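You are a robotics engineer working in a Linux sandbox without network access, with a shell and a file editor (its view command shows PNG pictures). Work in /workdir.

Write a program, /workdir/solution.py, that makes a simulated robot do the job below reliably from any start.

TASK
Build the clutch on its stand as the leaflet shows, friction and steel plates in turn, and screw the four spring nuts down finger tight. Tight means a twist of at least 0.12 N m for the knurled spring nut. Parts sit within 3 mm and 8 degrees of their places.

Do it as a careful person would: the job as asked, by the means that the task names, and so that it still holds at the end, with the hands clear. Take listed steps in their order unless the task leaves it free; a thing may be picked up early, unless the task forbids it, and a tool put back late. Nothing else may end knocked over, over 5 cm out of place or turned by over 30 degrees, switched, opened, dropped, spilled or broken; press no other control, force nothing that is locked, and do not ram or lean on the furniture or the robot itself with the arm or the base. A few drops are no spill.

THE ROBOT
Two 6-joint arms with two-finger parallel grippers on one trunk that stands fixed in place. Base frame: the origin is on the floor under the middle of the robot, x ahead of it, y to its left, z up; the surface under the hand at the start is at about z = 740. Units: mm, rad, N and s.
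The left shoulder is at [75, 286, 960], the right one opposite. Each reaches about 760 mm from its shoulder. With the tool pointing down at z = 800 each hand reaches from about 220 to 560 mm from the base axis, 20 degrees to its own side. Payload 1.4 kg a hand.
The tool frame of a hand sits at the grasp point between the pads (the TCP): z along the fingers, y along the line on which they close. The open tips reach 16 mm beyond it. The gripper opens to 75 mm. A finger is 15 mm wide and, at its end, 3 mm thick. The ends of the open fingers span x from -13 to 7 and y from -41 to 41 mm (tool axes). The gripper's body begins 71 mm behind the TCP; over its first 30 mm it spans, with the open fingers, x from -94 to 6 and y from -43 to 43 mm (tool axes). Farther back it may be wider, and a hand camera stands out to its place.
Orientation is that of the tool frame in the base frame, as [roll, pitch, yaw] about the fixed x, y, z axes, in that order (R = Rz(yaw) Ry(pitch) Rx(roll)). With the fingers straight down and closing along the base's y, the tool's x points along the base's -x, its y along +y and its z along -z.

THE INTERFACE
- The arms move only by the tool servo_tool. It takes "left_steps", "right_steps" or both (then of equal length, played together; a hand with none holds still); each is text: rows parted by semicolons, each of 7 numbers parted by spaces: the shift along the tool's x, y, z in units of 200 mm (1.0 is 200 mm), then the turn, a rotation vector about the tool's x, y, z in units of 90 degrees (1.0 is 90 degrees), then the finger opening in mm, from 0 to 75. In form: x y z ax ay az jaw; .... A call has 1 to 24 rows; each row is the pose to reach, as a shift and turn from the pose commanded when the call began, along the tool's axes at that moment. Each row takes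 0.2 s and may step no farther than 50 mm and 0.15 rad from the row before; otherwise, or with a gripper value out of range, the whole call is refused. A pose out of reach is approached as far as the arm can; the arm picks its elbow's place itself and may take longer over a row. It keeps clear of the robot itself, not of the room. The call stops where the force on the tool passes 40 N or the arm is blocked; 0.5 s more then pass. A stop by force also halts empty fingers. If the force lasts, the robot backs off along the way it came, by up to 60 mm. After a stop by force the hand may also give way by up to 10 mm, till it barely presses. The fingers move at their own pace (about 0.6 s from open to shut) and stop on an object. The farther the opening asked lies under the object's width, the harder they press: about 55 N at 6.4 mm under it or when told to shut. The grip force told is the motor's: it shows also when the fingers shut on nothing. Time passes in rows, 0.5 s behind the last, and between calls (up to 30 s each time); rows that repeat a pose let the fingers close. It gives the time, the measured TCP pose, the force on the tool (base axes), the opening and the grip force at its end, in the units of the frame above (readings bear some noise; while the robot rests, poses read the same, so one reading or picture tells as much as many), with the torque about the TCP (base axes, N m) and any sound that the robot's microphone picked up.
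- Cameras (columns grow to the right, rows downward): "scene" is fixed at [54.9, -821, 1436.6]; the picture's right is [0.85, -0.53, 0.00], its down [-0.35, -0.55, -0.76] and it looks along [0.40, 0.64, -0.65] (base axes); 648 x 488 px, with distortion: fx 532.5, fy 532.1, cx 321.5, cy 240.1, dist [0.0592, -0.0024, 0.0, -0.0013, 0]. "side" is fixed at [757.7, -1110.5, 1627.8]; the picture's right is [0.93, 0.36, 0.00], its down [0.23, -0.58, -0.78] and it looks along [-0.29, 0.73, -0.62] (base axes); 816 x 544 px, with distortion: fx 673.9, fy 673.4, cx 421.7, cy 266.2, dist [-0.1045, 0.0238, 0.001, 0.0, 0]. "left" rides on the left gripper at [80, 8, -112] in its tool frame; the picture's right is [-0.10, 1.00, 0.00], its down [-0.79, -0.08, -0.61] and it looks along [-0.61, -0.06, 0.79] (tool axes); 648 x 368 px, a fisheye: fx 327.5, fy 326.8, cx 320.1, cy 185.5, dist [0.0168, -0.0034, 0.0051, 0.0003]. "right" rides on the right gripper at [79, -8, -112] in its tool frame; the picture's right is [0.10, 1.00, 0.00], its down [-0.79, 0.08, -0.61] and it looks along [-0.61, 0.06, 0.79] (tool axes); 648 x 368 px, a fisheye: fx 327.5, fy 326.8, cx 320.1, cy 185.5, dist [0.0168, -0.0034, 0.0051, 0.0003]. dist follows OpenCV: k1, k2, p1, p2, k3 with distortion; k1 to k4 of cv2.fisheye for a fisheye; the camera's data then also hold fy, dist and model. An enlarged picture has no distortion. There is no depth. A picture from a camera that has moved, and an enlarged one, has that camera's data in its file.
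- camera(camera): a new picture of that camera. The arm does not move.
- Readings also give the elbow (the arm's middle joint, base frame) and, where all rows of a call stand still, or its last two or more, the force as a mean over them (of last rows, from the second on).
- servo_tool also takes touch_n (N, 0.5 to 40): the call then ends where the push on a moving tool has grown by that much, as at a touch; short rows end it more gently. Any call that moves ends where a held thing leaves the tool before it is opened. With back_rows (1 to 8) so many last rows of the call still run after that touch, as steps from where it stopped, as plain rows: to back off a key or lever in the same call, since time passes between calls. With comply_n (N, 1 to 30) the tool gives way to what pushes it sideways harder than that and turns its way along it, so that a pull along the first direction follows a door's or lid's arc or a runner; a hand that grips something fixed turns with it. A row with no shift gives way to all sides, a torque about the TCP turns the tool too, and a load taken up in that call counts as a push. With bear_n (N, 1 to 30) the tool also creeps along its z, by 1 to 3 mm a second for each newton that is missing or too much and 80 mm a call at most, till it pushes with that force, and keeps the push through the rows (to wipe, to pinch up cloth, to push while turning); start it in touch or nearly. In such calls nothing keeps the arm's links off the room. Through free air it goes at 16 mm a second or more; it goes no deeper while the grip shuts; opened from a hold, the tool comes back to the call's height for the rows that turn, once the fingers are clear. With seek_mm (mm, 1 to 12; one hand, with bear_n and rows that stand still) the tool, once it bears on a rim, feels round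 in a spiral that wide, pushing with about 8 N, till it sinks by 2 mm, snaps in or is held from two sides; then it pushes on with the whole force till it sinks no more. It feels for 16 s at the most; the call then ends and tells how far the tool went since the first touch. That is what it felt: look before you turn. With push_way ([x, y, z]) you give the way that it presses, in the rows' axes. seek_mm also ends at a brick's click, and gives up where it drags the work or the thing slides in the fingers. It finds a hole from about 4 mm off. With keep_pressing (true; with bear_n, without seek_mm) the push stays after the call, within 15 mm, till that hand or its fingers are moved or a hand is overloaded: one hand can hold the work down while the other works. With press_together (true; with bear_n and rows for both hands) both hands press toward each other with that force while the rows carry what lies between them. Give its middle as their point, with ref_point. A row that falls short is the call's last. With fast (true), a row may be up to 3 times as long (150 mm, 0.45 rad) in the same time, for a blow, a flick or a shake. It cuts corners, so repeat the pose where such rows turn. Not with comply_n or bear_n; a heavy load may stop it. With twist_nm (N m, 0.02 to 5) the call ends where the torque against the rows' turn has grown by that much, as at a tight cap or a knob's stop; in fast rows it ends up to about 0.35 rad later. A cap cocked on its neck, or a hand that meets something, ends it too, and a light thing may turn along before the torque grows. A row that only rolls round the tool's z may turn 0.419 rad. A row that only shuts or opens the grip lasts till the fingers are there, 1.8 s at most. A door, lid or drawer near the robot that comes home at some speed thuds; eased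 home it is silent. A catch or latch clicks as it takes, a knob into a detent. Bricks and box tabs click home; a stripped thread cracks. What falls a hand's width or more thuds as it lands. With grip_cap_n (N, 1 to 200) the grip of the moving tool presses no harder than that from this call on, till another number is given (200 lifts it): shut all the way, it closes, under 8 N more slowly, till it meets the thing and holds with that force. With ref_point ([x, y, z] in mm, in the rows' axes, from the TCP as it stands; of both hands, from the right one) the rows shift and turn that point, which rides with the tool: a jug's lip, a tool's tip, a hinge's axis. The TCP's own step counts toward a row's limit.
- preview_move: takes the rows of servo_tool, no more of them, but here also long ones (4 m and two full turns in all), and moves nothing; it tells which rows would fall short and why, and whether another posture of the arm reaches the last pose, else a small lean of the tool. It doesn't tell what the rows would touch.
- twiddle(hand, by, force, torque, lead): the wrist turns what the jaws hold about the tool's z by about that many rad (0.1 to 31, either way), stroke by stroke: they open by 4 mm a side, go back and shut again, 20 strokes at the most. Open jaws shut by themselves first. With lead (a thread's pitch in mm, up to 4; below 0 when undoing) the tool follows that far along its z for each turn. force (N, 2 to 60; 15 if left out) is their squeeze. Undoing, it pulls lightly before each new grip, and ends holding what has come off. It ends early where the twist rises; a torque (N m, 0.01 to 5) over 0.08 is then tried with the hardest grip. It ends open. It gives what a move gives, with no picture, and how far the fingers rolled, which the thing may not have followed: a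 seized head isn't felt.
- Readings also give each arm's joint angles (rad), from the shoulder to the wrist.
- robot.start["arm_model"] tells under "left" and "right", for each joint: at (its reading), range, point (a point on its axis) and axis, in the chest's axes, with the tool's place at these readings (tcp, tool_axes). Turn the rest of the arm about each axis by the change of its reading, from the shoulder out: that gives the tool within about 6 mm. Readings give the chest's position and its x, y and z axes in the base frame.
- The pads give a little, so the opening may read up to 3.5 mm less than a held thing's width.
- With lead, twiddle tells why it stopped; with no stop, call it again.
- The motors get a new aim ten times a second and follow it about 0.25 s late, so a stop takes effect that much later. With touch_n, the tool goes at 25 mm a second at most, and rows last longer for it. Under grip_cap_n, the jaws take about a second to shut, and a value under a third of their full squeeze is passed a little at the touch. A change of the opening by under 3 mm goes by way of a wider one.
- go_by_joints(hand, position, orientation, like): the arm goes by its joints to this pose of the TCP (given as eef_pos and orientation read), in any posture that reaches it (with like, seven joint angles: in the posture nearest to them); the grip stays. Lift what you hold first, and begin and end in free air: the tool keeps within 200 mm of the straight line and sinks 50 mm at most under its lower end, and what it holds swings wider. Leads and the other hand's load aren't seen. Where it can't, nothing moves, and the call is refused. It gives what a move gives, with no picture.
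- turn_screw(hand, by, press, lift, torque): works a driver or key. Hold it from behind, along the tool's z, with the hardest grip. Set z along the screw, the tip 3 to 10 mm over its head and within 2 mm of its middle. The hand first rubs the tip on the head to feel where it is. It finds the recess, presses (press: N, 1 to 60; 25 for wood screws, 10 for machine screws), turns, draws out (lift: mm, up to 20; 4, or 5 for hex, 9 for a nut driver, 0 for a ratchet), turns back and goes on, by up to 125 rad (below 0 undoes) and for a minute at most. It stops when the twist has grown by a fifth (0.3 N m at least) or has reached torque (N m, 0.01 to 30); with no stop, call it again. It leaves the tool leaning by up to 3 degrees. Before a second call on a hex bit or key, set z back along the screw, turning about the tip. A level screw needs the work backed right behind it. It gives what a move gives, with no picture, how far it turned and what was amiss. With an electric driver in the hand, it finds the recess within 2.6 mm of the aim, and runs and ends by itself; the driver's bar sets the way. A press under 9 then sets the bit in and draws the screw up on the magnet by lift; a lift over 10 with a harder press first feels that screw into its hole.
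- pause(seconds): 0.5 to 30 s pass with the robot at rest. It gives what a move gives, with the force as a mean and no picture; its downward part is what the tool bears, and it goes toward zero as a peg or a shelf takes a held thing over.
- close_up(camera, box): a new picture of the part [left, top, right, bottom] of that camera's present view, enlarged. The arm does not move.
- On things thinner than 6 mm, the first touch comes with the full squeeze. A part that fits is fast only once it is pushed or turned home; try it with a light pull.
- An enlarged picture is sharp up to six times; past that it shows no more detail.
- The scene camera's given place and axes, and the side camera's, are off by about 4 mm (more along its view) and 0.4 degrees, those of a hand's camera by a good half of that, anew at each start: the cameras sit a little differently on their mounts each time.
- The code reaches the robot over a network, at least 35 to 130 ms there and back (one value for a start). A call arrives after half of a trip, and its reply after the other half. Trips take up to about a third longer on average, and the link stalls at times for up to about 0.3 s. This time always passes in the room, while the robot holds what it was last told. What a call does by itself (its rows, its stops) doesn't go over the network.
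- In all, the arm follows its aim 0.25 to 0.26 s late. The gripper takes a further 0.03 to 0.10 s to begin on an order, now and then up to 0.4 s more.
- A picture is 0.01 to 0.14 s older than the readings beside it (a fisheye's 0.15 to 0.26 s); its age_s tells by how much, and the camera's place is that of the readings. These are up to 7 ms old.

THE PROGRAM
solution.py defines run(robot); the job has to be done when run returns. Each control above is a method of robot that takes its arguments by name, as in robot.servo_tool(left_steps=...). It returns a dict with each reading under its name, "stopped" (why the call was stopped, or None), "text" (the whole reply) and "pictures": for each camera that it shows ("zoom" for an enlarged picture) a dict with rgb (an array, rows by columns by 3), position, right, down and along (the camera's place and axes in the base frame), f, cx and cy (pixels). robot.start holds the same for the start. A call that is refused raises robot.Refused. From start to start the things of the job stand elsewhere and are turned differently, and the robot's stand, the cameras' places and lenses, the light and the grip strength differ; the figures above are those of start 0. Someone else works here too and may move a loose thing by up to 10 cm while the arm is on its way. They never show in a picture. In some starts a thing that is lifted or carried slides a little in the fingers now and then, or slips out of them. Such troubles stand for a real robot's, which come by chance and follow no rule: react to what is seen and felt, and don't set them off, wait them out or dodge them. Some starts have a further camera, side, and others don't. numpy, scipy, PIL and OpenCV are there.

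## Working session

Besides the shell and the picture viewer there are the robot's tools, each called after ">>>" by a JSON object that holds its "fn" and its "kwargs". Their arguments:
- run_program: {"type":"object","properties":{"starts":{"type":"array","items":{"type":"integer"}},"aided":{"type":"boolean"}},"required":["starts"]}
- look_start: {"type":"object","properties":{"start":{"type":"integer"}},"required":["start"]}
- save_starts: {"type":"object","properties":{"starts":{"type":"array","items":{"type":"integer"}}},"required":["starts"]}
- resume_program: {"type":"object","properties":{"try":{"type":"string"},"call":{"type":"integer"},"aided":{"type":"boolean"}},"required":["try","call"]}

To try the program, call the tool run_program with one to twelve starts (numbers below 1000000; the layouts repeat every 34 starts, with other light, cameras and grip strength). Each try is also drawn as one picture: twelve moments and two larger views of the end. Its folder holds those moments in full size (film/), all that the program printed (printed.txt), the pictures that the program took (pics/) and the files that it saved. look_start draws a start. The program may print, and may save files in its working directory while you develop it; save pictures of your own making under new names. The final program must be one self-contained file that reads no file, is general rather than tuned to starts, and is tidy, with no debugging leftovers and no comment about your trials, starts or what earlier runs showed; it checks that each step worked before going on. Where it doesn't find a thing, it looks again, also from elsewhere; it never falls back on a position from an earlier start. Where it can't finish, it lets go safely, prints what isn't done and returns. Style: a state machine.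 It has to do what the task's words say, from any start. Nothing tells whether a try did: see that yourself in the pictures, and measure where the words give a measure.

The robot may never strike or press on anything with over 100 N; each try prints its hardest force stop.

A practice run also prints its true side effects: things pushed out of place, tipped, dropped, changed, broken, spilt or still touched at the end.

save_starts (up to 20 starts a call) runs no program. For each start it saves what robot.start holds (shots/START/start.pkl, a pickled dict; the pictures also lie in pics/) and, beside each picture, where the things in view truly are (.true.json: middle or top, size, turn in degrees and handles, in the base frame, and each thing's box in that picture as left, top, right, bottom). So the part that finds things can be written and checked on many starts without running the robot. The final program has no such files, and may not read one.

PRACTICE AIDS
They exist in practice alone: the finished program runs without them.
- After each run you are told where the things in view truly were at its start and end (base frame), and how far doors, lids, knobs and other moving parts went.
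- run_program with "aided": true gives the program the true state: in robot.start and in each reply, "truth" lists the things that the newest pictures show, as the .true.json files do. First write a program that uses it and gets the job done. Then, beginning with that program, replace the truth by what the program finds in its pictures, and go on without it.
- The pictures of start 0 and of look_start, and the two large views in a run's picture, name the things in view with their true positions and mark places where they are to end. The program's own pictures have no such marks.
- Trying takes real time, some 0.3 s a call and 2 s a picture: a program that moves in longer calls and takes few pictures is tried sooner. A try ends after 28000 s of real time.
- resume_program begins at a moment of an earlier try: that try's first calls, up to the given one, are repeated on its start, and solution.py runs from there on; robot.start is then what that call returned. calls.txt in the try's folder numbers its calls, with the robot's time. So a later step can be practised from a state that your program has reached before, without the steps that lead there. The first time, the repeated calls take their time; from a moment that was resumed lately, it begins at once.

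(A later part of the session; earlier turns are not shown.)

```bash
cd /workdir; cat src/e_room.py src/f_finding.py
```

```text
# ---------------------------------------------------------------------------
# The room: what stands where, and how much space it leaves the hand.
# ---------------------------------------------------------------------------

BLADE = np.array([(6.5, -60), (6, 15.5), (-4, 15.5), (-94, -42)])  # a finger's outline in the tool's x and z
HAND_BODY = np.array(  # points on the gripper's body, the camera and the wrist
    [(x, y, z) for x in (-94, -44, 8) for y in (-60, -30, 0, 30, 60) for z in (-55, -100)]
    + [(x, y, z) for x, z in ((45, -116), (88, -105), (102, -122), (85, -136)) for y in (-20, -7, 7, 20)]
    + [(-44 + 45 * np.cos(a), 45 * np.sin(a), z) for a in np.arange(6) * np.pi / 3 for z in (-150, -240)])


def pinch_point(tilt, reach):
    """The middle of the pads, in the tool's frame, at reach above their lowest point."""
    height = BLADE @ -np.array([np.sin(tilt * DEG), np.cos(tilt * DEG)])
    low = height.argmin()
    sides = [np.arange(low, -1, -1), np.arange(low, len(BLADE))]
    x, z = np.mean([[np.interp(height[low] + reach, height[side], BLADE[side, k]) for k in (0, 1)]
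                    for side in sides], axis=0)
    return np.array([x, 0, z])


def hand_points(opening):
    """Points on the whole hand, in the tool's frame."""
    along = np.array([0, 0.04, 0.08, 0.13, 0.2, 0.28, 0.36, 0.45, 0.55, 0.7, 0.85, 1])[:, None]
    x, z = np.vstack([BLADE[1] + along * (BLADE[0] - BLADE[1]), BLADE[2] + along * (BLADE[3] - BLADE[2]),
                      np.c_[np.zeros(7), np.linspace(15.5, -44, 7)]]).T
    back = np.interp(-z, [-15.5, 0, 12, 30, 48], [2.6, 5, 7, 14.5, 22])
    blades = [np.c_[x, side * (opening / 2 + y) + 0 * x, z] for side in (-1, 1) for y in (0, back)]
    return np.vstack(blades + [HAND_BODY])


def gap(aside, above):
    """The distance to a solid, from how far a point is beside it and above it. Below 0 is inside."""
    return np.hypot(np.maximum(aside, 0), np.maximum(above, 0)) + np.minimum(np.maximum(aside, above), 0)


def beside(box, points):
    return np.maximum(abs(points[..., 0] - box[0]) - box[2], abs(points[..., 1] - box[1]) - box[3])


def floor_at(point):
    return BOARD_TOP if beside(BOARD, point) < 0 else TABLE_TOP


class Part:
    def __init__(self, kind, T, match=0.0):
        self.kind, self.T, self.match = kind, T, match

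    @property
    def middle(self):
        return carry(self.T, EZ * self.kind.height / 2)

    @property
    def upright(self):
        return tilt_of(self.T) < 12

    @property
    def lean(self):
        """How far it is from standing. All small parts but the pin are alike at both ends."""
        return tilt_of(self.T) if self.kind is PIN or self.kind.large else min(tilt_of(self.T), 180 - tilt_of(self.T))

    def doubt(self, level, height, lean, turn):
        """These doubts of its pose, for a fit. A round part that stands has no turn to doubt."""
        return [level, level, height, lean, lean, turn if self.kind.period or self.lean > 12 else 0.2]

    @property
    def heading(self):
        """The yaw of the axis of a part that lies or leans."""
        return np.arctan2(self.T[1, 2], self.T[0, 2]) / DEG

    @property
    def on_stand(self):
        return norm(self.middle[:2]) < 58 and self.skin[:, 2].min() > 6

    @property
    def skin(self):
        return carry(self.T, self.kind.skin)

    def distance(self, points):
        x, y, z = carry(inv(self.T), points).T
        cx, cy, inner, outer, bottom, top = self.kind.bulk.T[..., None]
        radius = np.hypot(x - cx, y - cy)
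        aside = np.maximum(radius - outer, np.where(inner > 0, inner - radius, -np.inf))
        return gap(aside, z - top if self.upright else np.maximum(z - top, bottom - z)).min(0)


class Room:
    """The bench and the parts: loose ones, and those built onto the stand."""

    BASE = 0, 0, 61, 61, BOARD_TOP, 0
    SHAFT = [ring(0, 20.8, 0, 10), ring(0, 8.4, 0, 42.5)]
    ROOMY = 25   # more clearance than this is of no account
    CRUISE = 45  # no loose part is taller, wherever it may have been put

    def __init__(self):
        self.loose, self.built = [], []
        self.trunk = ORIGIN
        self.leaflet = None

    def fitted(self, kind):
        return [part for part in self.built if part.kind is kind]

    @property
    def astray(self):
        """The parts that are on the stand, but are not known to be in their seats."""
        return [part for part in self.loose if part.on_stand]

    @property
    def top(self):
        return max([self.SHAFT[1][5]] + [part.T[2, 3] + part.kind.height for part in self.built])

    @property
    def assembly(self):
        return alone(STAND) + [(part.kind.shape, part.T) for part in self.built]

    @property
    def fixture(self):
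        return self.assembly + alone(TRAY)

    def behind_leaflet(self, points):
        """How far points lie behind the plane of the leaning leaflet, and how far beside it."""
        x, y, z = np.moveaxis(carry(inv(self.leaflet[0]), points), -1, 0)
        return x - 0.34 * z, abs(y) - self.leaflet[1]

    def clearance(self, points, floor):
        """For each set of points, the least distance to the things that rise above floor."""
        shape, points = points.shape[:-1], points.reshape(-1, 3)
        _, y, z = points.T
        own = carry(inv(self.trunk), points)
        shelf = gap(beside(SHELF, own), own[:, 2] - SHELF[5]) - 3
        shoulders = np.hypot(own[:, 0] - 75, abs(own[:, 1]) - 286) - 62
        bins = gap(np.minimum(y + BOARD[3] + 150, BOARD[3] + 45 - y), z - 90)
        least = np.minimum.reduce([shelf, shoulders, bins])
        if floor < TABLE_TOP:
            least = np.minimum(least, z - TABLE_TOP)
        if self.leaflet:
            behind, aside = self.behind_leaflet(points)
            least = np.minimum(least, gap(np.maximum(-behind, aside), z - 300))
        low = np.flatnonzero(z < 75 + self.ROOMY)
        points, nearest = points[low], least[low]
        x, y, z = points.T
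        for box in [BOARD, BLOCK, self.BASE] + RAILS:
            near = (beside(box, points) < self.ROOMY) & (box[5] > floor)
            nearest[near] = np.minimum(nearest[near], gap(beside(box, points[near]), z[near] - box[5]))
        for cx, cy, _, outer, _, top in PEGS + [PEDESTAL] + self.SHAFT:
            nearest = np.minimum(nearest, gap(np.hypot(x - cx, y - cy) - outer, z - top))
        for part in self.loose + self.built:
            cx, cy, cz = part.middle
            near = np.maximum.reduce([abs(x - cx), abs(y - cy), z - cz]) < part.kind.radius + self.ROOMY + 3
            nearest[near] = np.minimum(nearest[near], part.distance(points[near]))
        least[low] = nearest
        return least.reshape(shape).min(-1)

    def space(self, poses, points, floor=-np.inf):
        """The clearance of points that ride with the tool, at each of the poses."""
        poses = np.array(poses).reshape(-1, 4, 4)
        return self.clearance(points @ poses[:, :3, :3].transpose(0, 2, 1) + poses[:, None, :3, 3], floor)

    def in_sight(self, eye, point):
        """Whether nothing that is tall stands between the eye and the point."""
        line = point + np.arange(60, max(norm(eye - point), 61), 10)[:, None] * unit(eye - point)
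        return self.clearance(line[None], BOARD_TOP)[0] > 5

    def route(self, arm, goal, points):
        """Link angles that lead the arm to the pose goal, as low as leaves it clear of the room."""
        def leeway(poses):
            lowest = (poses[:, 2, :3] @ points.T).min(1) + poses[:, 2, 3]
            return np.minimum(self.space(poses, points), lowest - self.CRUISE + 22)

        start, end = arm.tool, arm.angles_for([goal])[0]
        ends = np.array([start, goal])
        needed = leeway(ends) - 1
        best = -np.inf, None
        for rise in (0, 20, 45, 75, 110, 150, 200):
            height = min(start[2, 3], goal[2, 3]) + rise
            path = [arm.links] + [q for T in ends for q in self.above(arm, T, height)] + [end]
            fine = np.vstack([np.linspace(a, b, int(np.abs(b - a).max() / (1.5 * DEG)) + 2)
                              for a, b in zip(path, path[1:])])
            poses = arm.tool_at(fine)
            away = norm(poses[:, None, :3, 3] - ends[:, :3, 3], axis=2)
            spare = (leeway(poses) - np.minimum((needed + away / 4).min(1), 22)).min()
            if spare >= 0:
                return path[1:]
            if spare > best[0]:
                best = spare, path[1:]
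        if best[0] < -12:
            raise Unreachable("no clear way for the arm")
        return best[1]

    @staticmethod
    def above(arm, T, height):
        """The link angles, if any, for a pose that high over T, drawn in or out as far as reach demands."""
        if height < T[2, 3] + 5:
            return []
        outward = carry(spin(arm.bearing(T[:3, 3])), EX)
        lift = EZ * (height - T[2, 3])
        q, spare = arm.solve([pose(lift + outward * d) @ T for d in (0, -15, 15, -30, 30, -50, -80, -120)])
        return list(q[spare > 0][:1])


# ---------------------------------------------------------------------------
# Finding things: the board, the leaflet and the loose parts in a picture.
# ---------------------------------------------------------------------------

UNSEEN_LEAFLET = pose((115, 0, TABLE_TOP)), 440  # where it may be, at the worst


def register(view, body, pivot, doubt, span, grain=0.8, least=0.2):
    """Corrects the view's camera pose by a body whose place is known. Tells the correction and the fit."""
    fit = locate(view, [(shape, pose(-pivot) @ T) for shape, T in body], pose(pivot), doubt, span, grain=grain, tries=3)
    correction = pose(pivot) @ inv(fit.T) if fit.match > least else ORIGIN
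    view.eye = correction @ view.eye
    view.hand, view.blockers = ([(shape, correction @ T) for shape, T in solids] for solids in (view.hand, view.blockers))
    return correction, fit


def tints(rgb):
    """The logarithms of red to green and of blue to green, and of green."""
    red, green, blue = np.moveaxis(np.log(rgb + 4), -1, 0)
    return red - green, blue - green, green


def from_above(view, xs, ys, z):
    """The picture laid out on a level grid, and where the grid is in sight."""
    points = np.stack(np.broadcast_arrays(xs[:, None], ys, z), -1)
    flat = points.reshape(-1, 3)
    return view.sample(view.rgb, view.project(flat).reshape(len(xs), -1, 2)), view.shows(flat).reshape(len(xs), -1)


def find_leaflet(views):
    """The pose of the middle of the leaflet's foot and half its width, from where table turns to paper."""
    xs, ys, feet = np.arange(98.0, 280, 2), np.arange(-450.0, 450, 6), []
    for view in views:
        rgb, seen = from_above(view, xs, ys, TABLE_TOP)
        red, blue, level = tints(rgb)
        grey = seen & (abs(red) < 0.13) & (abs(blue) < 0.15)
        step = grey[6:] & grey[:-6] & (level[6:] - level[:-6] > 0.25)
        feet += [(xs[column.argmax() + 5], y) for column, y in zip(step.T, ys) if column.any()]
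    if len(feet) < 20:
        return None
    feet = np.array(feet)
    lines = [carry(spin(-yaw), np.c_[feet, 0 * feet[:, 0]]) for yaw in range(-30, 31)]
    votes = np.array([(abs(p[:, :1] - xs) < 3.5).sum(0) for p in lines])
    k, column = np.unravel_index(votes.argmax(), votes.shape)
    x, y, _ = lines[k][abs(lines[k][:, 0] - xs[column]) < 5].T
    ends = np.percentile(y, (2, 98))
    return spin(k - 30) @ pose((np.median(x) - 2, ends.mean(), TABLE_TOP)), np.ptp(ends) / 2 + 30


def on_bench(room, point):
    behind, aside = room.behind_leaflet(point) if room.leaflet else (-1, 0)
    return beside(BOARD, point) < 110 and point[0] > BOARD[0] - BOARD[2] - 55 and (behind < 4 or aside > 0)


def circles(view, room):
    """Places where the picture shows a circle as big as one of the large parts."""
    xs, ys, z = np.arange(-340.0, 240, 2), np.arange(-560.0, 560, 2), BOARD_TOP + 6
    rgb, seen = from_above(view, xs, ys, z)
    tone = 8 * np.sqrt(rgb + 6)
    gx, gy = cv2.Sobel(tone, -1, 0, 1) / 4, cv2.Sobel(tone, -1, 1, 0) / 4
    slope = np.sqrt((gx ** 2 + gy ** 2).sum(2))
    weight = cv2.erode(seen.astype(np.float32), None) / (slope + 1) / (slope + 12)
    dx, dy = np.mgrid[-32:33, -32:33] * 2.0
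    angle, score = 2 * np.arctan2(dy, dx), 0
    for radius in (49.5, 58):
        band = np.exp(-0.5 * ((np.hypot(dx, dy) - radius) / 1.8) ** 2)
        parts = ((gx ** 2 - gy ** 2, np.cos(angle)), (2 * gx * gy, np.sin(angle)))
        score = np.maximum(score, sum(cv2.filter2D(g.sum(2) * weight, -1, band * k / band.sum()) for g, k in parts))
    rows, columns = np.nonzero((score == cv2.dilate(score, np.ones((41, 41)))) & (score > 0.2))
    places = [np.array([xs[i], ys[j], z]) for i, j in zip(rows, columns)]
    return [place for place in places if on_bench(room, place) and norm(place[:2]) > 70]


def looks_like(view, part):
    """Whether the part's rim has the colour of its kind, and its middle is solid or open as it should be."""
    a = np.arange(0, 2 * np.pi, 0.1)
    woody = []
    for radius in (44, 24):
        points = carry(part.T, np.c_[radius * np.cos(a), radius * np.sin(a), 3 + 0 * a])
        points = points[view.shows(points)]
        if len(points) < 12:
            return False
        woody.append(np.median(tints(view.sample(view.rgb, view.project(points)[None]))[0]) > 0.1)
    return woody[0] == (part.kind is FRICTION_PLATE) and (part.kind in PLATES or not woody[1])


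def large_parts(view, room):
    parts = []
    for place in circles(view, room):
        rough = []
        for kind in (BASKET, HUB, PRESSURE_PLATE) + PLATES:
            guess = pose((*place[:2], floor_at(place) + 5 * (kind in PLATES)))
            fits = scan(view, alone(kind.shape), [guess @ spin(a) for a in range(0, kind.period, 5)], 22, 1.5)
            rough += [Part(kind, fit.T, fit.match) for fit in fits[:1] if looks_like(view, Part(kind, fit.T))]
        found = []
        for part in sorted(rough, key=lambda part: -part.match)[:2]:
            expected = rested(view, part, floor_at(part.middle) + 5 * (part.kind in PLATES))
            fit = locate(view, alone(part.kind.shape), expected, [5, 5, 4, 1, 1, 5], 5, (-3, 3, 15), 1, 4)
            found.append(Part(part.kind, pose(fit.T[:3, 3]) @ spin(yaw_of(fit.T)), fit.match))
        if found and best_of(found).match > 0.28:
            parts.append(best_of(found))
    return parts


def rested(view, part, floor):
    """The part's pose after sliding along the line of sight till its lowest point is at floor."""
    sight = part.middle - view.eye[:3, 3]
    return pose(sight * (floor - part.skin[:, 2].min()) / sight[2]) @ part.T


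def steadied(view, kind, T, expected):
    """A picture tells a small part's distance poorly: slides it along the line of sight, toward over its expected place."""
    if kind.large:
        return T
    middle = Part(kind, T).middle
    sight = unit(middle - view.eye[:3, 3])
    slide = (Part(kind, expected).middle - middle)[:2] @ sight[:2] / (sight[:2] @ sight[:2] + 0.15)
    return pose(np.clip(slide, -4, 4) * sight) @ T


def support(kind, middle, leaning):
    """The height of what a small part with its middle there would rest on."""
    if beside(Room.BASE, middle) < 0:
        return 0
    if kind is WASHER and norm(middle[:2] - PEDESTAL[:2]) < 20:
        return PEDESTAL[5]
    return BOARD_TOP if beside(BOARD, middle) < (-2 if leaning else 3) else TABLE_TOP


def attitudes(kind, view, pixel):
    """The ways in which a small part seen at a pixel may rest: its pose, doubt and handicap."""
    ways = [(0, 0, 0.5, 0)] + [(0, 180, 0.5, 0.02)] * (kind is PIN)
    if kind is not WASHER:
        ways += [(yaw, 76 if kind is PIN else 90, 1, 0.02) for yaw in range(0, 360 if kind is PIN else 180, 20)]
    ways += [(yaw, 35, 10, 0.05) for yaw in range(0, 360, 45) if kind is not PIN]
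    for yaw, tilt, lean, handicap in ways:
        centred = spin(yaw) @ pose(R=rot(EY * tilt * DEG)) @ pose(-EZ * kind.height / 2)
        for floor in (TABLE_TOP, BOARD_TOP, PEDESTAL[5], 0):
            middle = view.at_height(pixel, floor - carry(centred, kind.skin)[:, 2].min())[0]
            if support(kind, middle, lean > 1) == floor:
                yield pose(middle) @ centred, [6, 6, 1.5, lean, lean, 10], handicap


def explain(view, kinds, blob, clear):
    """The small part that best accounts for a patch of colour."""
    def merit(kind, fit, handicap):
        skin = carry(fit.T, kind.skin)
        hidden = TRAY.hides(view.eye[:3, 3], skin + 2 * EZ)
        hull = view.silhouette(skin if hidden.all() else skin[~hidden]) & clear
        return (fit.match + (hull & blob).sum() / (hull | blob).sum()) / 2 - handicap

    guesses = [(merit(kind, fit, handicap), kind, fit.T, expected, doubt, handicap)
               for kind in kinds for expected, doubt, handicap in attitudes(kind, view, np.argwhere(blob).mean(0)[::-1])
               for fit in scan(view, alone(kind.shape), [expected], 7, 0.5)]
    guesses.sort(key=lambda guess: -guess[0])
    parts = []
    for _, kind, T, expected, doubt, handicap in guesses[:5] + [guess for guess in guesses[5:] if not guess[5]]:
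        fit = refine(view, alone(kind.shape), T, expected, doubt, (5, 3, 2))
        parts.append(Part(kind, fit.T, merit(kind, fit, handicap)))
    return best_of(parts) if parts else None


def colour_masks(view, scale):
    """For each colour of small part: its kinds, where the picture shows it, and whether larger things have it too."""
    red, blue, level = tints(view.rgb)
    small = cv2.resize((level * 40).astype(np.uint8), None, fx=0.25, fy=0.25, interpolation=cv2.INTER_AREA)
    shade = cv2.resize(cv2.medianBlur(small, 2 * int(7 * scale) + 1), tuple(view.size)) / 40 - level
    return [([NUT], blue - red > 0.55, False),
            ([SPRING, BUSH], (blue < -0.6) & (red < 0.35 - blue / 5), False),
            ([BEARING], (red > 0.36) & (blue > -0.7) & (red + blue / 2 > 0.2), True),
            ([PIN, WASHER], (shade > 0.9) | (shade > 0.4) & (red < 0.1) & (blue > -0.12), True)]


def small_parts(view, room, large):
    def disc(radius):
        return cv2.getStructuringElement(cv2.MORPH_ELLIPSE, (2 * int(radius * scale) + 1,) * 2)

    def outside(solids, margin):
        masks = [view.silhouette(points) for points in solids]
        return cv2.dilate(np.any(masks, 0).astype(np.uint8), disc(margin)) == 0

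    scale = view.scale(view.at_height(view.size * (0.5, 0.3), BOARD_TOP)[0])
    clear = outside([carry(T, shape.creases[:, :3]) for shape, T in view.hand[:2]], 1.5)
    parts = []
    for kinds, mask, common in colour_masks(view, scale):
        covers = [part.skin for part in room.built if common or part.kind in kinds]
        if common:
            covers += [part.skin for part in large + parts] + [cuboid(*Room.BASE), cuboid(*BLOCK)]
        if covers:
            mask &= outside(covers, 3)
        mask = cv2.morphologyEx((mask & clear).astype(np.uint8), cv2.MORPH_CLOSE, disc(1.2))
        cv2.drawContours(mask, cv2.findContours(mask, cv2.RETR_EXTERNAL, cv2.CHAIN_APPROX_SIMPLE)[0], -1, 1, -1)
        count, labels = cv2.connectedComponents(cv2.morphologyEx(mask, cv2.MORPH_OPEN, disc(3.5)))
        for blob in [labels == k for k in range(1, count)]:
            while blob.any():
                place = view.at_height(np.argwhere(blob).mean(0)[::-1], BOARD_TOP)[0]
                if not on_bench(room, place) or not 90 < blob.sum() / view.scale(place) ** 2 < 1800:
                    break
                part = explain(view, kinds, blob, clear)
                if part is None or part.match < 0.35 or not view.silhouette(part.skin)[blob].any():
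                    break
                parts.append(part)
                rest = blob & ~view.silhouette(part.skin)
                blob = cv2.morphologyEx(rest.astype(np.uint8), cv2.MORPH_OPEN, disc(3.5)) > 0
    return parts


def plain(view, part):
    """Whether the picture could not miss the part, were it there."""
    return view.scale(part.middle) > 2 and view.shows(part.skin).mean() > 0.8


def detect(view, room):
    """The loose parts in a picture. The less of a part is in sight, and the farther off, the less it counts."""
    view.neighbours = []
    large = large_parts(view, room)
    view.neighbours = room.fixture
    small = small_parts(view, room, large + [part for part in room.loose if part.kind.large and not plain(view, part)])
    view.neighbours = []
    for part in large + small:
        part.match *= (0.5 + view.shows(part.skin).mean() / 2) * min(1, view.scale(part.middle) / 1.4) ** 0.3
    return large + small


def distinct(parts):
    """The likeliest of the parts, such that no two are in one place."""
    kept = []
    for part in sorted(parts, key=lambda part: -part.match):
        if all(norm((part.middle - other.middle)[:2]) > 0.8 * (part.kind.radius + other.kind.radius)
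               or part.kind.large != other.kind.large and {part.kind, other.kind}.isdisjoint((PIN, BEARING))
               for other in kept):
            kept.append(part)
    return kept
```

```bash
cd /workdir; cat src/g_plan.py src/h_rig.py
```

```text
# ---------------------------------------------------------------------------
# Planning: the leaflet's steps, how to take hold of a part, and where to bring it.
# ---------------------------------------------------------------------------

class Step:
    """One part to fit, with the heights of its underside.

    seat: where it belongs. gate: where it meets the rim that it has to pass, if it is held
    till then. release: the range in which to let it go. within: how well to aim, in mm.
    mate: the part whose place and turn it has to follow.
    """

    def __init__(self, kind, seat, gate, release, within, mate=None):
        self.kind, self.seat, self.gate, self.release, self.within, self.mate = kind, seat, gate, release, within, mate

    def datum(self, room):
        T = next((part.T for part in room.fitted(self.mate)), ORIGIN)
        return pose((*T[:2, 3], self.seat)) @ spin(yaw_of(T))

    def places(self, room):
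        """The places that are free for the part, in the datum's frame."""
        if self.kind not in (SPRING, NUT):
            return [ORIGIN]
        places = [pose((*post, 0)) for post in POSTS]
        return [T for T in places
                if all(norm((self.datum(room) @ T - part.T)[:2, 3]) > 12 for part in room.fitted(self.kind))]


STEPS = [
    Step(BUSH, 10, 39, (11.5, 20), 0.8),
    Step(BASKET, 10, 28.5, (11.5, 15), 1.5),
    Step(WASHER, 28.2, 39, (31.5, 36), 1.2),
    Step(HUB, 19.3, 39, (21, 25), 1.2),
    Step(FRICTION_PLATE, 22.8, None, (39.5, 47), 1.0, BASKET),
    Step(STEEL_PLATE, 25.6, None, (39.5, 47), 1.0, HUB),
    Step(FRICTION_PLATE, 27.3, None, (39.5, 47), 1.0, BASKET),
    Step(STEEL_PLATE, 30.1, None, (39.5, 47), 1.0, HUB),
    Step(FRICTION_PLATE, 32, None, (39.5, 47), 1.0, BASKET),
    Step(PRESSURE_PLATE, 35, 71.8, (55, 66), 1.2, HUB),
    Step(BEARING, 47.2, 52, (49.5, 53.5), 0.7, HUB),
    *[Step(SPRING, 42, 71.8, (44, 58), 1.3, HUB)] * 4,
    *[Step(NUT, 60.5, 71.8, (67, 67), 0.7, HUB)] * 4,
    Step(PIN, 45, 55.2, (46, 52), 0.6, BEARING),
]

TILTS = -25, -12, 0, 15, 30, 45
APPROACH = 16   # how high over the clutch a part is brought in
GAP = 5.5       # between each open finger and the part that it is about to take
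LET_GO = 2.5    # between each finger and a part that it has fitted
WIDE_GAP = 8    # between each finger and a part that it has set down
RIGHTING = {BUSH: 28, SPRING: 20, NUT: 28, BEARING: 35, WASHER: 35, PIN: 8}  # let go at this tilt, it still stands up


class Grasp:
    """A tool pose in a part's frame, the part's width between the pads, and what speaks against it."""

    def __init__(self, local, width, gap, handicap):
        self.local, self.width, self.handicap = local, width, handicap
        self.opening = min(75, width + 2 * gap)


class Plan:
    """Which arm takes which part, and how. spot is the tool pose that sets it down, if it isn't to be fitted yet."""

    def __init__(self, rating, arm, part, grasp=None, spot=None):
        self.rating, self.arm, self.part, self.grasp, self.spot = rating, arm, part, grasp, spot


def hand_tilt(T):
    return np.arctan2(-T[..., 2, 0], -T[..., 2, 2]) / DEG


def hand_yaw(T):
    return np.arctan2(-T[..., 0, 1], T[..., 1, 1]) / DEG


def pinches(part, cramped):
    """Where a part can be pinched as it lies: the point, the hand's yaw, the width, the reach and the skew."""
    kind, yaw, tilt = part.kind, yaw_of(part.T), tilt_of(part.T)
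    if kind in PLATES:
        rims = [(0, 39.8, 54.9), (22.5, 39.8, 49.5)] if kind is FRICTION_PLATE else [(15, 36.2, 49.4), (0, 39.4, 49.4)]
        return [(carry(part.T @ spin(a), ((inner + outer) / 2, 0, kind.pinch)), yaw + a + turn, outer - inner, kind.reach, 0)
                for first, inner, outer in rims for a in np.arange(first, 360, kind.period) for turn in (-90, 90)]
    point = carry(part.T, EZ * kind.pinch) if part.upright or kind is PIN else part.middle
    if part.upright or tilt > 165:
        yaws = np.arange(0, 360, 7.5 if cramped else 15)
        if kind is HUB or kind is PRESSURE_PLATE and not cramped:
            yaws = yaw + np.arange(45 * (kind is HUB), 360, 90)
        return [(point, a, kind.width, kind.reach if part.upright else 2, 0) for a in yaws]
    found = [(point, part.heading + turn + skew, kind.width, 5, abs(skew))
             for turn in (0, 180) for skew in (0, -14, 14, -28, 28)[:5 if cramped else 1]]
    if abs(tilt - 90) < 20:
        found += [(part.middle, part.heading + turn, kind.height, 5, 0) for turn in (-90, 90)]
    return found


def grasps(part, cramped):
    """The ways to take a part; where it is cramped, also shallower, off centre or with less of a gap."""
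    kind, ways, tilts = part.kind, [(0, 0, GAP)], TILTS
    if cramped:
        tall = kind.height - kind.pinch + kind.reach > 9 if part.upright else abs(tilt_of(part.T) - 90) > 25
        ways = [(up, along, gap) for up in (0, 2.5, 6)[:2 + tall] for along in (0, -3, 3)[:1 if kind.large else 3]
                for gap in (GAP, 3.5)]
        tilts += (38, 50)
    back, found = inv(part.T), []
    for point, yaw, width, reach, skew in pinches(part, cramped):
        level = carry(spin(yaw), EX)
        for tilt in tilts:
            tool = hand_pose(point, yaw, tilt) @ pose(-pinch_point(tilt, reach))
            found += [Grasp(back @ pose(up * EZ + along * level) @ tool, width, gap + skew / 14,
                            skew / 5 + (up + abs(along)) / 2) for up, along, gap in ways]
    return found


def rate(room, arm, poses, opening, floor=-np.inf):
    """How good each tool pose is: by clearance, reach to spare and an easy posture. Below 0 it won't do."""
    poses = np.array(poses)
    opening = np.broadcast_to(opening, len(poses))
    spare, space = arm.solve(poses)[1], np.full(len(poses), -10.0)
    for jaw in set(opening[spare > 0]):
        some = (spare > 0) & (opening == jaw)
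        space[some] = room.space(poses[some], hand_points(jaw), floor)
    askew = np.abs(wrap(hand_yaw(poses) - arm.bearing(poses[0, :3, 3]))) / 60 + np.abs(hand_tilt(poses) - 15) / 25
    return np.where(space > 0, 5 + 2.5 * np.minimum(space, 4) + np.minimum(spare, 12) / 4 - askew, space - 1)


def rated_grasps(room, arm, part, cramped):
    """The grasps that the arm can make: (rating, tool pose, grasp)."""
    ways = grasps(part, cramped)
    tools = part.T @ np.array([grasp.local for grasp in ways])
    floor = floor_at(part.middle) if part.kind is WASHER else support(part.kind, part.middle, not part.upright)
    ratings = rate(room, arm, tools, [grasp.opening for grasp in ways], floor)
    return [(rating - grasp.handicap, tool, grasp) for rating, tool, grasp in zip(ratings, tools, ways) if rating > 0]


def hemmed_in(arms, room, part):
    """Whether the clutch, once it is built, will be in the way of taking the part."""
    later = copy(room)
    later.loose = []
    later.built = [Part(step.kind, raised(place, step.seat)) for step in set(STEPS) for place in step.places(Room())]
    return all(rating < 13 for arm in arms for rating, _, _ in rated_grasps(later, arm, part, False))


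def best_place(room, arm, step, hold, width, favourite=None):
    """The place and turn, in the datum's frame, at which the arm best fits a part that it holds so; and its rating."""
    turns = np.arange(0, 360, 15 if step.kind is BASKET else step.kind.period or 15)
    places = np.array([place @ spin(turn) for place in step.places(room) for turn in turns])
    tools = raised(step.datum(room), step.release[1] - step.seat) @ places @ inv(hold)
    rating = rate(room, arm, tools, width + 2 * LET_GO)
    rating[arm.solve(raised(tools, room.top + APPROACH - step.release[1]))[1] < 0] = -10
    best = np.argmax(rating + [4 * np.array_equal(place, favourite) * (merit > 0) for place, merit in zip(places, rating)])
    return places[best], rating[best]


def free_spots(room, arm, builder, part):
    """Clear places on the board that both arms reach, with ratings; the best few."""
    grid = np.array([(x, y, BOARD_TOP + 2.0) for x in range(-195, 70, 15) for y in range(-405, 410, 15)])
    room_for = part.kind.radius + (4 if part.kind.large else 16)
    a = np.arange(12) * np.pi / 6
    disc = np.vstack([np.c_[r * np.cos(a), r * np.sin(a), 0 * a] for r in np.linspace(3, room_for, 4)])
    space = np.minimum(room.clearance(grid[:, None] + disc, BOARD_TOP), -beside(BOARD, grid) - room_for)
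    free = (space > 4) & ((grid[:, 0] < -60) | (norm(grid, axis=1) > 140))
    grid, rating = grid[free], np.minimum(space[free], 20) / 5
    if not len(grid):
        return []
    top, tilts = EZ * 70, np.array([0, 15, 30, 45])
    reached = builder.solve([hand_pose(top, builder.bearing(top), tilt) for tilt in tilts])[1] > 5 - tilts / 4.4
    for hand, tilt in ((builder, tilts[reached.argmax()]), (arm, 45)):
        poses = np.array([hand_pose(point + 15 * EZ, hand.bearing(point), tilt) for point in grid])
        spare = np.minimum(hand.solve(poses)[1], room.space(poses, HAND_BODY))
        rating += np.where(spare > 0, np.minimum(spare, 15) / 4, -20)
    rating -= norm(grid - part.middle, axis=1) / 120
    spots = []
    for k in np.argsort(-rating):
        if rating[k] > -8 and len(spots) < 6 and all(norm(grid[k] - point) > 50 for point, _ in spots):
            spots.append((grid[k] - 2 * EZ, rating[k]))
    return spots


def best_spot(room, arm, spots, part, hold, width):
    """The tool pose that best sets down a part held so, and its rating.

    It is best left standing. One that lies may also be laid along the arm, to be stood up from there.
    """
    kind, poses, bonuses = part.kind, [], []
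    for tilt in [hand_tilt(part.T @ inv(hold))] if kind.large else [*range(-30, 48, 5), 48]:
        tool = hand_pose((0, 0, 0), 0, tilt)
        T = tool @ hold
        lean = Part(kind, T).lean
        if lean < RIGHTING.get(kind, 5):
            bonus, yaws = np.full(7, 6 - 2.5 * lean / RIGHTING.get(kind, 5)), np.linspace(-90, 90, 7)
        elif 66 < lean < 116 and not part.upright:
            turns = np.array([160, 180, 200] + [-20, 0, 20] * (kind is not PIN) + [115, 245, 90, 270])
            bonus, yaws = -2 - abs(lean - 88) / 10 - abs(wrap(turns, 180)) / 15, turns - Part(kind, T).heading
        else:
            continue
        bottom = carry(T, kind.skin)[:, 2].min()
        drop = max(0.0, bottom - carry(tool, hand_points(0))[:, 2].min())
        foot = np.r_[Part(kind, T).middle[:2], bottom - drop]
        for point, rating in spots if drop < 4.5 else ():
            poses += [pose(point) @ spin(arm.bearing(point) + yaw) @ pose(-foot) @ tool for yaw in yaws]
            bonuses += list(bonus + rating / 2 - drop / 3)
    if not poses:
        return None, -np.inf
    rating = rate(room, arm, poses, width + 2 * WIDE_GAP, BOARD_TOP)
    rating = np.where(rating > 0, rating / 2 + bonuses, -np.inf)
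    return poses[rating.argmax()], rating.max()


def any_spot(room, arm, spots, part, hold):
    """A tool pose that sets down a part held so, however it then comes to lie."""
    for point, _ in spots:
        for tilt in (hand_tilt(part.T @ inv(hold)), 15, 30, 0):
            tool = hand_pose(point, arm.bearing(point), tilt)
            bottom = carry(tool, np.vstack([hand_points(0), carry(hold, part.kind.skin)]))[:, 2].min()
            tool = pose(np.r_[(point - Part(part.kind, tool @ hold).middle)[:2], point[2] - bottom]) @ tool
            if rate(room, arm, [tool], 40, BOARD_TOP)[0] > 0:
                return tool
    raise Unreachable("there is no place to set the %s down" % part.kind.name)


def shortlist(room, arm, part, cramped, misses):
    """The best grasp of each sort, best first. Grasps like those that went wrong count for less."""
    def like(tool, other):
        return norm((tool - other)[:3, 3]) < 15 and abs(wrap(hand_yaw(tool) - hand_yaw(other), 180)) < 25

    rated = [(rating - 4 * sum(hand is arm and like(tool, other) for hand, other in misses), tool, grasp)
             for rating, tool, grasp in rated_grasps(room, arm, part, cramped)]
    sorts = {}
    for rating, tool, grasp in sorted(rated, key=lambda entry: -entry[0]):
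        side = round(grasp.local[:3, 3] @ grasp.local[:3, 1] / 45) if part.upright else round(hand_yaw(tool) / 45)
        sorts.setdefault((round(hand_tilt(tool)), grasp.width, side), (rating, grasp))
    return list(sorts.values())


def make_plan(room, arm, builder, step, part, misses):
    """The best that the arm can do with the part: fit it in this step, or else bring it to where that is easier."""
    best, spots = Plan(-np.inf, arm, part), None
    for cramped in (False, True):
        choices = shortlist(room, arm, part, cramped, misses)
        for rating, grasp in choices if part.upright and part.kind is step.kind else ():
            if rating + 10 > best.rating:
                placing = best_place(room, arm, step, inv(grasp.local), grasp.width)[1]
                if placing > 0 and min(rating, placing + 3) + 10 > best.rating:
                    best = Plan(min(rating, placing + 3) + 10, arm, part, grasp)
        for rating, grasp in choices[:14] if best.rating < 19 else ():
            spots = free_spots(room, arm, builder, part) if spots is None else spots
            spot, setting = best_spot(room, arm, spots, part, inv(grasp.local), grasp.width)
            if 0.6 * rating + 0.5 * setting > best.rating:
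                best = Plan(0.6 * rating + 0.5 * setting, arm, part, grasp, spot)
        if best.grasp and choices and choices[0][0] > 13:
            break
    return best


def nut_pose(post, yaw, tilt):
    """The tool pose whose pads cover a nut over all of its way down the stud at post."""
    return hand_pose((*post[:2], 69), yaw, tilt) @ pose(-pinch_point(tilt, 5))


def sweep(room, arm, post, tilt):
    """The first and the last yaw of the longest clockwise turn that the hand can make about a nut."""
    yaws = arm.bearing(post) + np.arange(75, -76, -7.5)
    poses = np.array([nut_pose(post, yaw, tilt) for yaw in yaws])
    good = (rate(room, arm, poses, NUT.width + 9) > 9) & (arm.solve(raised(poses, APPROACH))[1] > 2)
    runs = [(a, b) for a in range(len(yaws)) for b in range(a, len(yaws)) if good[a:b + 1].all()]
    return yaws[list(max(runs, key=lambda run: run[1] - run[0], default=(10, 10)))]


def find_placed(view, step, seat):
    """The part that was let go over its seat, at whatever height it has come to rest."""
    def near(guess):
        fit = locate(view, alone(kind.shape), guess, [3, 3, 3, 3, 3, 4], 5, (-4, 0, 4) if kind.period else (0,), tries=3)
        fit.T = steadied(view, kind, fit.T, seat)
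        return fit if fit.T[2, 3] > step.seat - 2.5 else Fit(seat)

    kind = step.kind
    fit = best_of(near(raised(seat, height)) for height in np.arange(0, (step.gate or 45) - step.seat + 5, 5))
    if kind.large and not sits(step, seat, fit.T, False):
        level = raised(seat, fit.T[2, 3] - step.seat)
        tips = [np.r_[0, 0, 0, carry(spin(way), 7 * DEG * EX)] for way in range(0, 360, 45)]
        fit = best_of([fit] + [near(nudged(level, tip)) for tip in tips])
    return fit


def sits(step, seat, T, unscrewed):
    """Whether a part at T is in its seat; or on its way there, if it is a nut that is yet to be screwed down."""
    high = step.gate - 1.5 if unscrewed else step.seat + 2.5
    return norm((T - seat)[:2, 3]) < 2.5 and T[2, 3] < high and tilt_of(T) < (6 if step.kind.large else 9)


# ---------------------------------------------------------------------------
# The two arms in the room: getting about, and learning how the arms sit.
# ---------------------------------------------------------------------------

class Rig:
    """One arm works while the other is parked at its side."""

    SIGHT = np.array([-np.sin(22 * DEG), 0, np.cos(22 * DEG)])  # the camera's clearest way past the fingertips
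    PARKING = {"left": hand_pose((250, 420, 1010), 30), "right": hand_pose((200, -560, 1000), -60)}

    def __init__(self, robot):
        self.robot = robot
        self.arms = self.right, self.left = Arm(robot, "right"), Arm(robot, "left")
        self.arm = self.right
        self.room = Room()
        self.room.trunk = self.arm.calibrated
        self.held = self.hold = None  # the part in the hand, and its pose in the tool's frame
        self.sightings = []

    @property
    def builder(self):
        return min(self.arms, key=lambda arm: norm(arm.span(np.zeros(3))))

    def points(self, jaw=None):
        """Points on the hand and on what it holds."""
        points = hand_points(max(jaw or 0, self.arm.opening))
        return np.vstack([points, carry(self.hold, self.held.kind.skin)]) if self.held else points

    def go(self, goal, jaw=None):
        self.arm.rush(self.room.route(self.arm, goal, self.points(jaw)), jaw)

    def park(self):
        self.arm.frame = self.arm.calibrated
        self.go(self.arm.frame @ self.PARKING[self.arm.side])

    def use(self, arm):
        if arm is not self.arm:
            self.park()
            self.arm = arm

    def first_clear(self, poses, jaw=None, needed=10, point=None):
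        """The first of the poses that is in reach and clear of the room; if may be, with the point in sight."""
        clear = []
        for T in np.array(poses)[self.arm.solve(poses)[1] > 0]:
            if self.room.space(T, self.points(jaw))[0] > needed:
                if point is None or self.room.in_sight((T @ self.arm.mount)[:3, 3], point):
                    return T
                clear.append(T)
        if not clear:
            raise Unreachable("no clear pose is within reach")
        return clear[0]

    def over(self, tool, height, jaw=None, needed=6, point=None):
        """A clear pose about that high over the tool pose, drawn back as far as reach demands."""
        back = carry(spin(self.arm.bearing(tool[:3, 3])), -EX)
        poses = [pose(height * more * (EZ + share * back)) @ tool
                 for more in (1, 1.4, 0.7) for share in (0, 0.3, -0.3, 0.6, 1)]
        return self.first_clear(poses, jaw, needed, point)

    def face(self, point, distance, yaw=None, tilt=5, jaw=None):
        """Brings the camera to look at a point from that far, about as yaw and tilt say."""
        self.arm.frame = self.arm.calibrated
        bearing = self.arm.bearing(point)
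        yaw = bearing if yaw is None else yaw
        turns = wrap(bearing - yaw) * np.array([0, 0.3, 0.6, 1, 1, 1, 1, 1]) + [0, 0, 0, 0, -35, 35, -70, 70]
        stances = [(far, turn, more) for far in (1, 1.15, 0.88, 1.35) for turn in turns
                   for more in (0, 10, -10, 20, -20, 30, -30, 40) if -30 < tilt + more < 50]
        stances.sort(key=lambda stance: 6 * abs(stance[0] - 1) + abs(stance[1]) / 45 + abs(stance[2]) / 20)
        poses = [hand_pose(point, yaw + turn, tilt + more) @ pose(-self.arm.mount[:3, 3] - far * distance * self.SIGHT)
                 for far, turn, more in stances]
        self.go(self.first_clear(poses, jaw, 12, point), jaw)

    def home(self, view, body, pivot, doubt, span, grain=0.8, least=0.2):
        """Corrects where the arm is thought to be, by a body in view whose place is known."""
        correction, fit = register(view, body, pivot, doubt, span, grain, least)
        self.arm.frame = correction @ self.arm.frame
        return fit.match > least

    def find_stand(self):
        """Looks over the bench for the stand's red base, and moves the frame of the work to it."""
        for x, y in ((0, 0), (0, -220), (0, 220), (-150, -110), (-150, 110), (140, 0)):
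            self.face(np.array([x, y, 0.0]), 380)
            view = self.arm.look()
            red = view.rgb[..., 0] > 1.55 * view.rgb[..., 1:].max(2) + 5
            _, _, boxes, centres = cv2.connectedComponentsWithStats(red.astype(np.uint8))
            for k in np.argsort(-boxes[1:, 4])[:2] + 1:
                guess = pose(view.at_height(centres[k], 0)[0])
                fit = locate(view, alone(STAND), guess, [30, 30, 12, 6, 6, 20], 30, range(-40, 50, 10), 2.5, 8)
                if fit.match > 0.3 and fit.count > 150:
                    frame = inv(pose(fit.T[:3, 3]) @ spin(wrap(yaw_of(fit.T), 90))) @ self.arm.frame
                    for arm in self.arms:
                        arm.frame = arm.calibrated = self.room.trunk = frame
                    return
        raise Trouble("the stand is not to be seen")

    def calibrate(self):
        """Views the stand from several postures, to learn how far the arm's links lie from their readings."""
        arm, origin = self.arm, np.zeros(3)
        stances = (0, 10, 0), (-35, 20, 10), (35, 20, -10), (0, -10, 0), (-50, 0, -15), (50, 0, 15), (0, 35, 0)
        for yaw, tilt, lean in stances:
            poses = np.array([hand_pose(origin, arm.bearing(origin) + yaw * k, tilt + more, lean * k) @ pose((x, 0, -z))
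                              for more in (0, 10, 20) for k in (1, 0.6) for x, z in ((40, 135), (60, 190))])
            q, spare = arm.solve(poses)
            if spare.max() > 0:
                arm.rush([q[np.argmax(spare > 0)]])
                view = arm.look(10 * EZ, 125 if self.sighted(arm) < 2 else 100)
                rough = scan(view, alone(STAND), [spin(a) for a in (-6, 0, 6)], 70, 3, 2)[:3]
                fit = best_of(refine(view, alone(STAND), guess.T, guess.T, [20, 20, 20, 5, 5, 5],
                                     (24, 16, 10, 6, 3, 2, 2)) for guess in rough or [Fit(ORIGIN)])
                if fit.match > 0.3:
                    self.sightings.append((arm, arm.links, inv(view.eye) @ fit.T, origin, 1))
                    self.adjust()
        if self.sighted(arm) < 2:
            raise Trouble("the %s camera does not see the stand well" % arm.side)

    def sighted(self, arm):
        return sum(sighting[0] is arm for sighting in self.sightings)

    def adjust(self):
        """Chooses the arms' errors and the stand's place so that all sightings of the bench agree.

        A sighting is an arm, its link angles, the stand's pose as its camera saw it, the point
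        that was looked at, and a weight.
        """
        def frames(x):
            return [inv(pose(x[18:21]) @ spin(x[21])) @ pose(shift) for shift in (x[6:9], x[15:18])]

        def residuals(x):
            errors = [x[:18] / np.tile([1, 1, 1, 4, 4, 4, 3, 3, 3], 2)]
            for arm, frame, offsets in zip(self.arms, frames(x), (x[:6], x[9:15])):
                for hand, links, seen, pivot, weight in self.sightings:
                    if hand is arm:
                        T = frame @ arm.chain.tool(links + offsets * DEG) @ arm.mount @ seen @ pose(pivot)
                        errors.append(weight * step_to(pose(pivot), T) / np.repeat([2, 0.4 * DEG], 3))
            return np.concatenate(errors)

        stand = inv(self.room.trunk)
        first = np.r_[self.right.offsets / DEG, 0, 0, 0, self.left.offsets / DEG, 0, 0, 0, stand[:3, 3], yaw_of(stand)]
        x = least_squares(residuals, first, loss="soft_l1", x_scale=1.0).x
        for arm, frame, offsets in zip(self.arms, frames(x), (x[:6], x[9:15])):
            arm.offsets, arm.frame, arm.calibrated = offsets * DEG, frame, frame
        self.room.trunk = inv(pose(x[18:21]) @ spin(x[21]))
```

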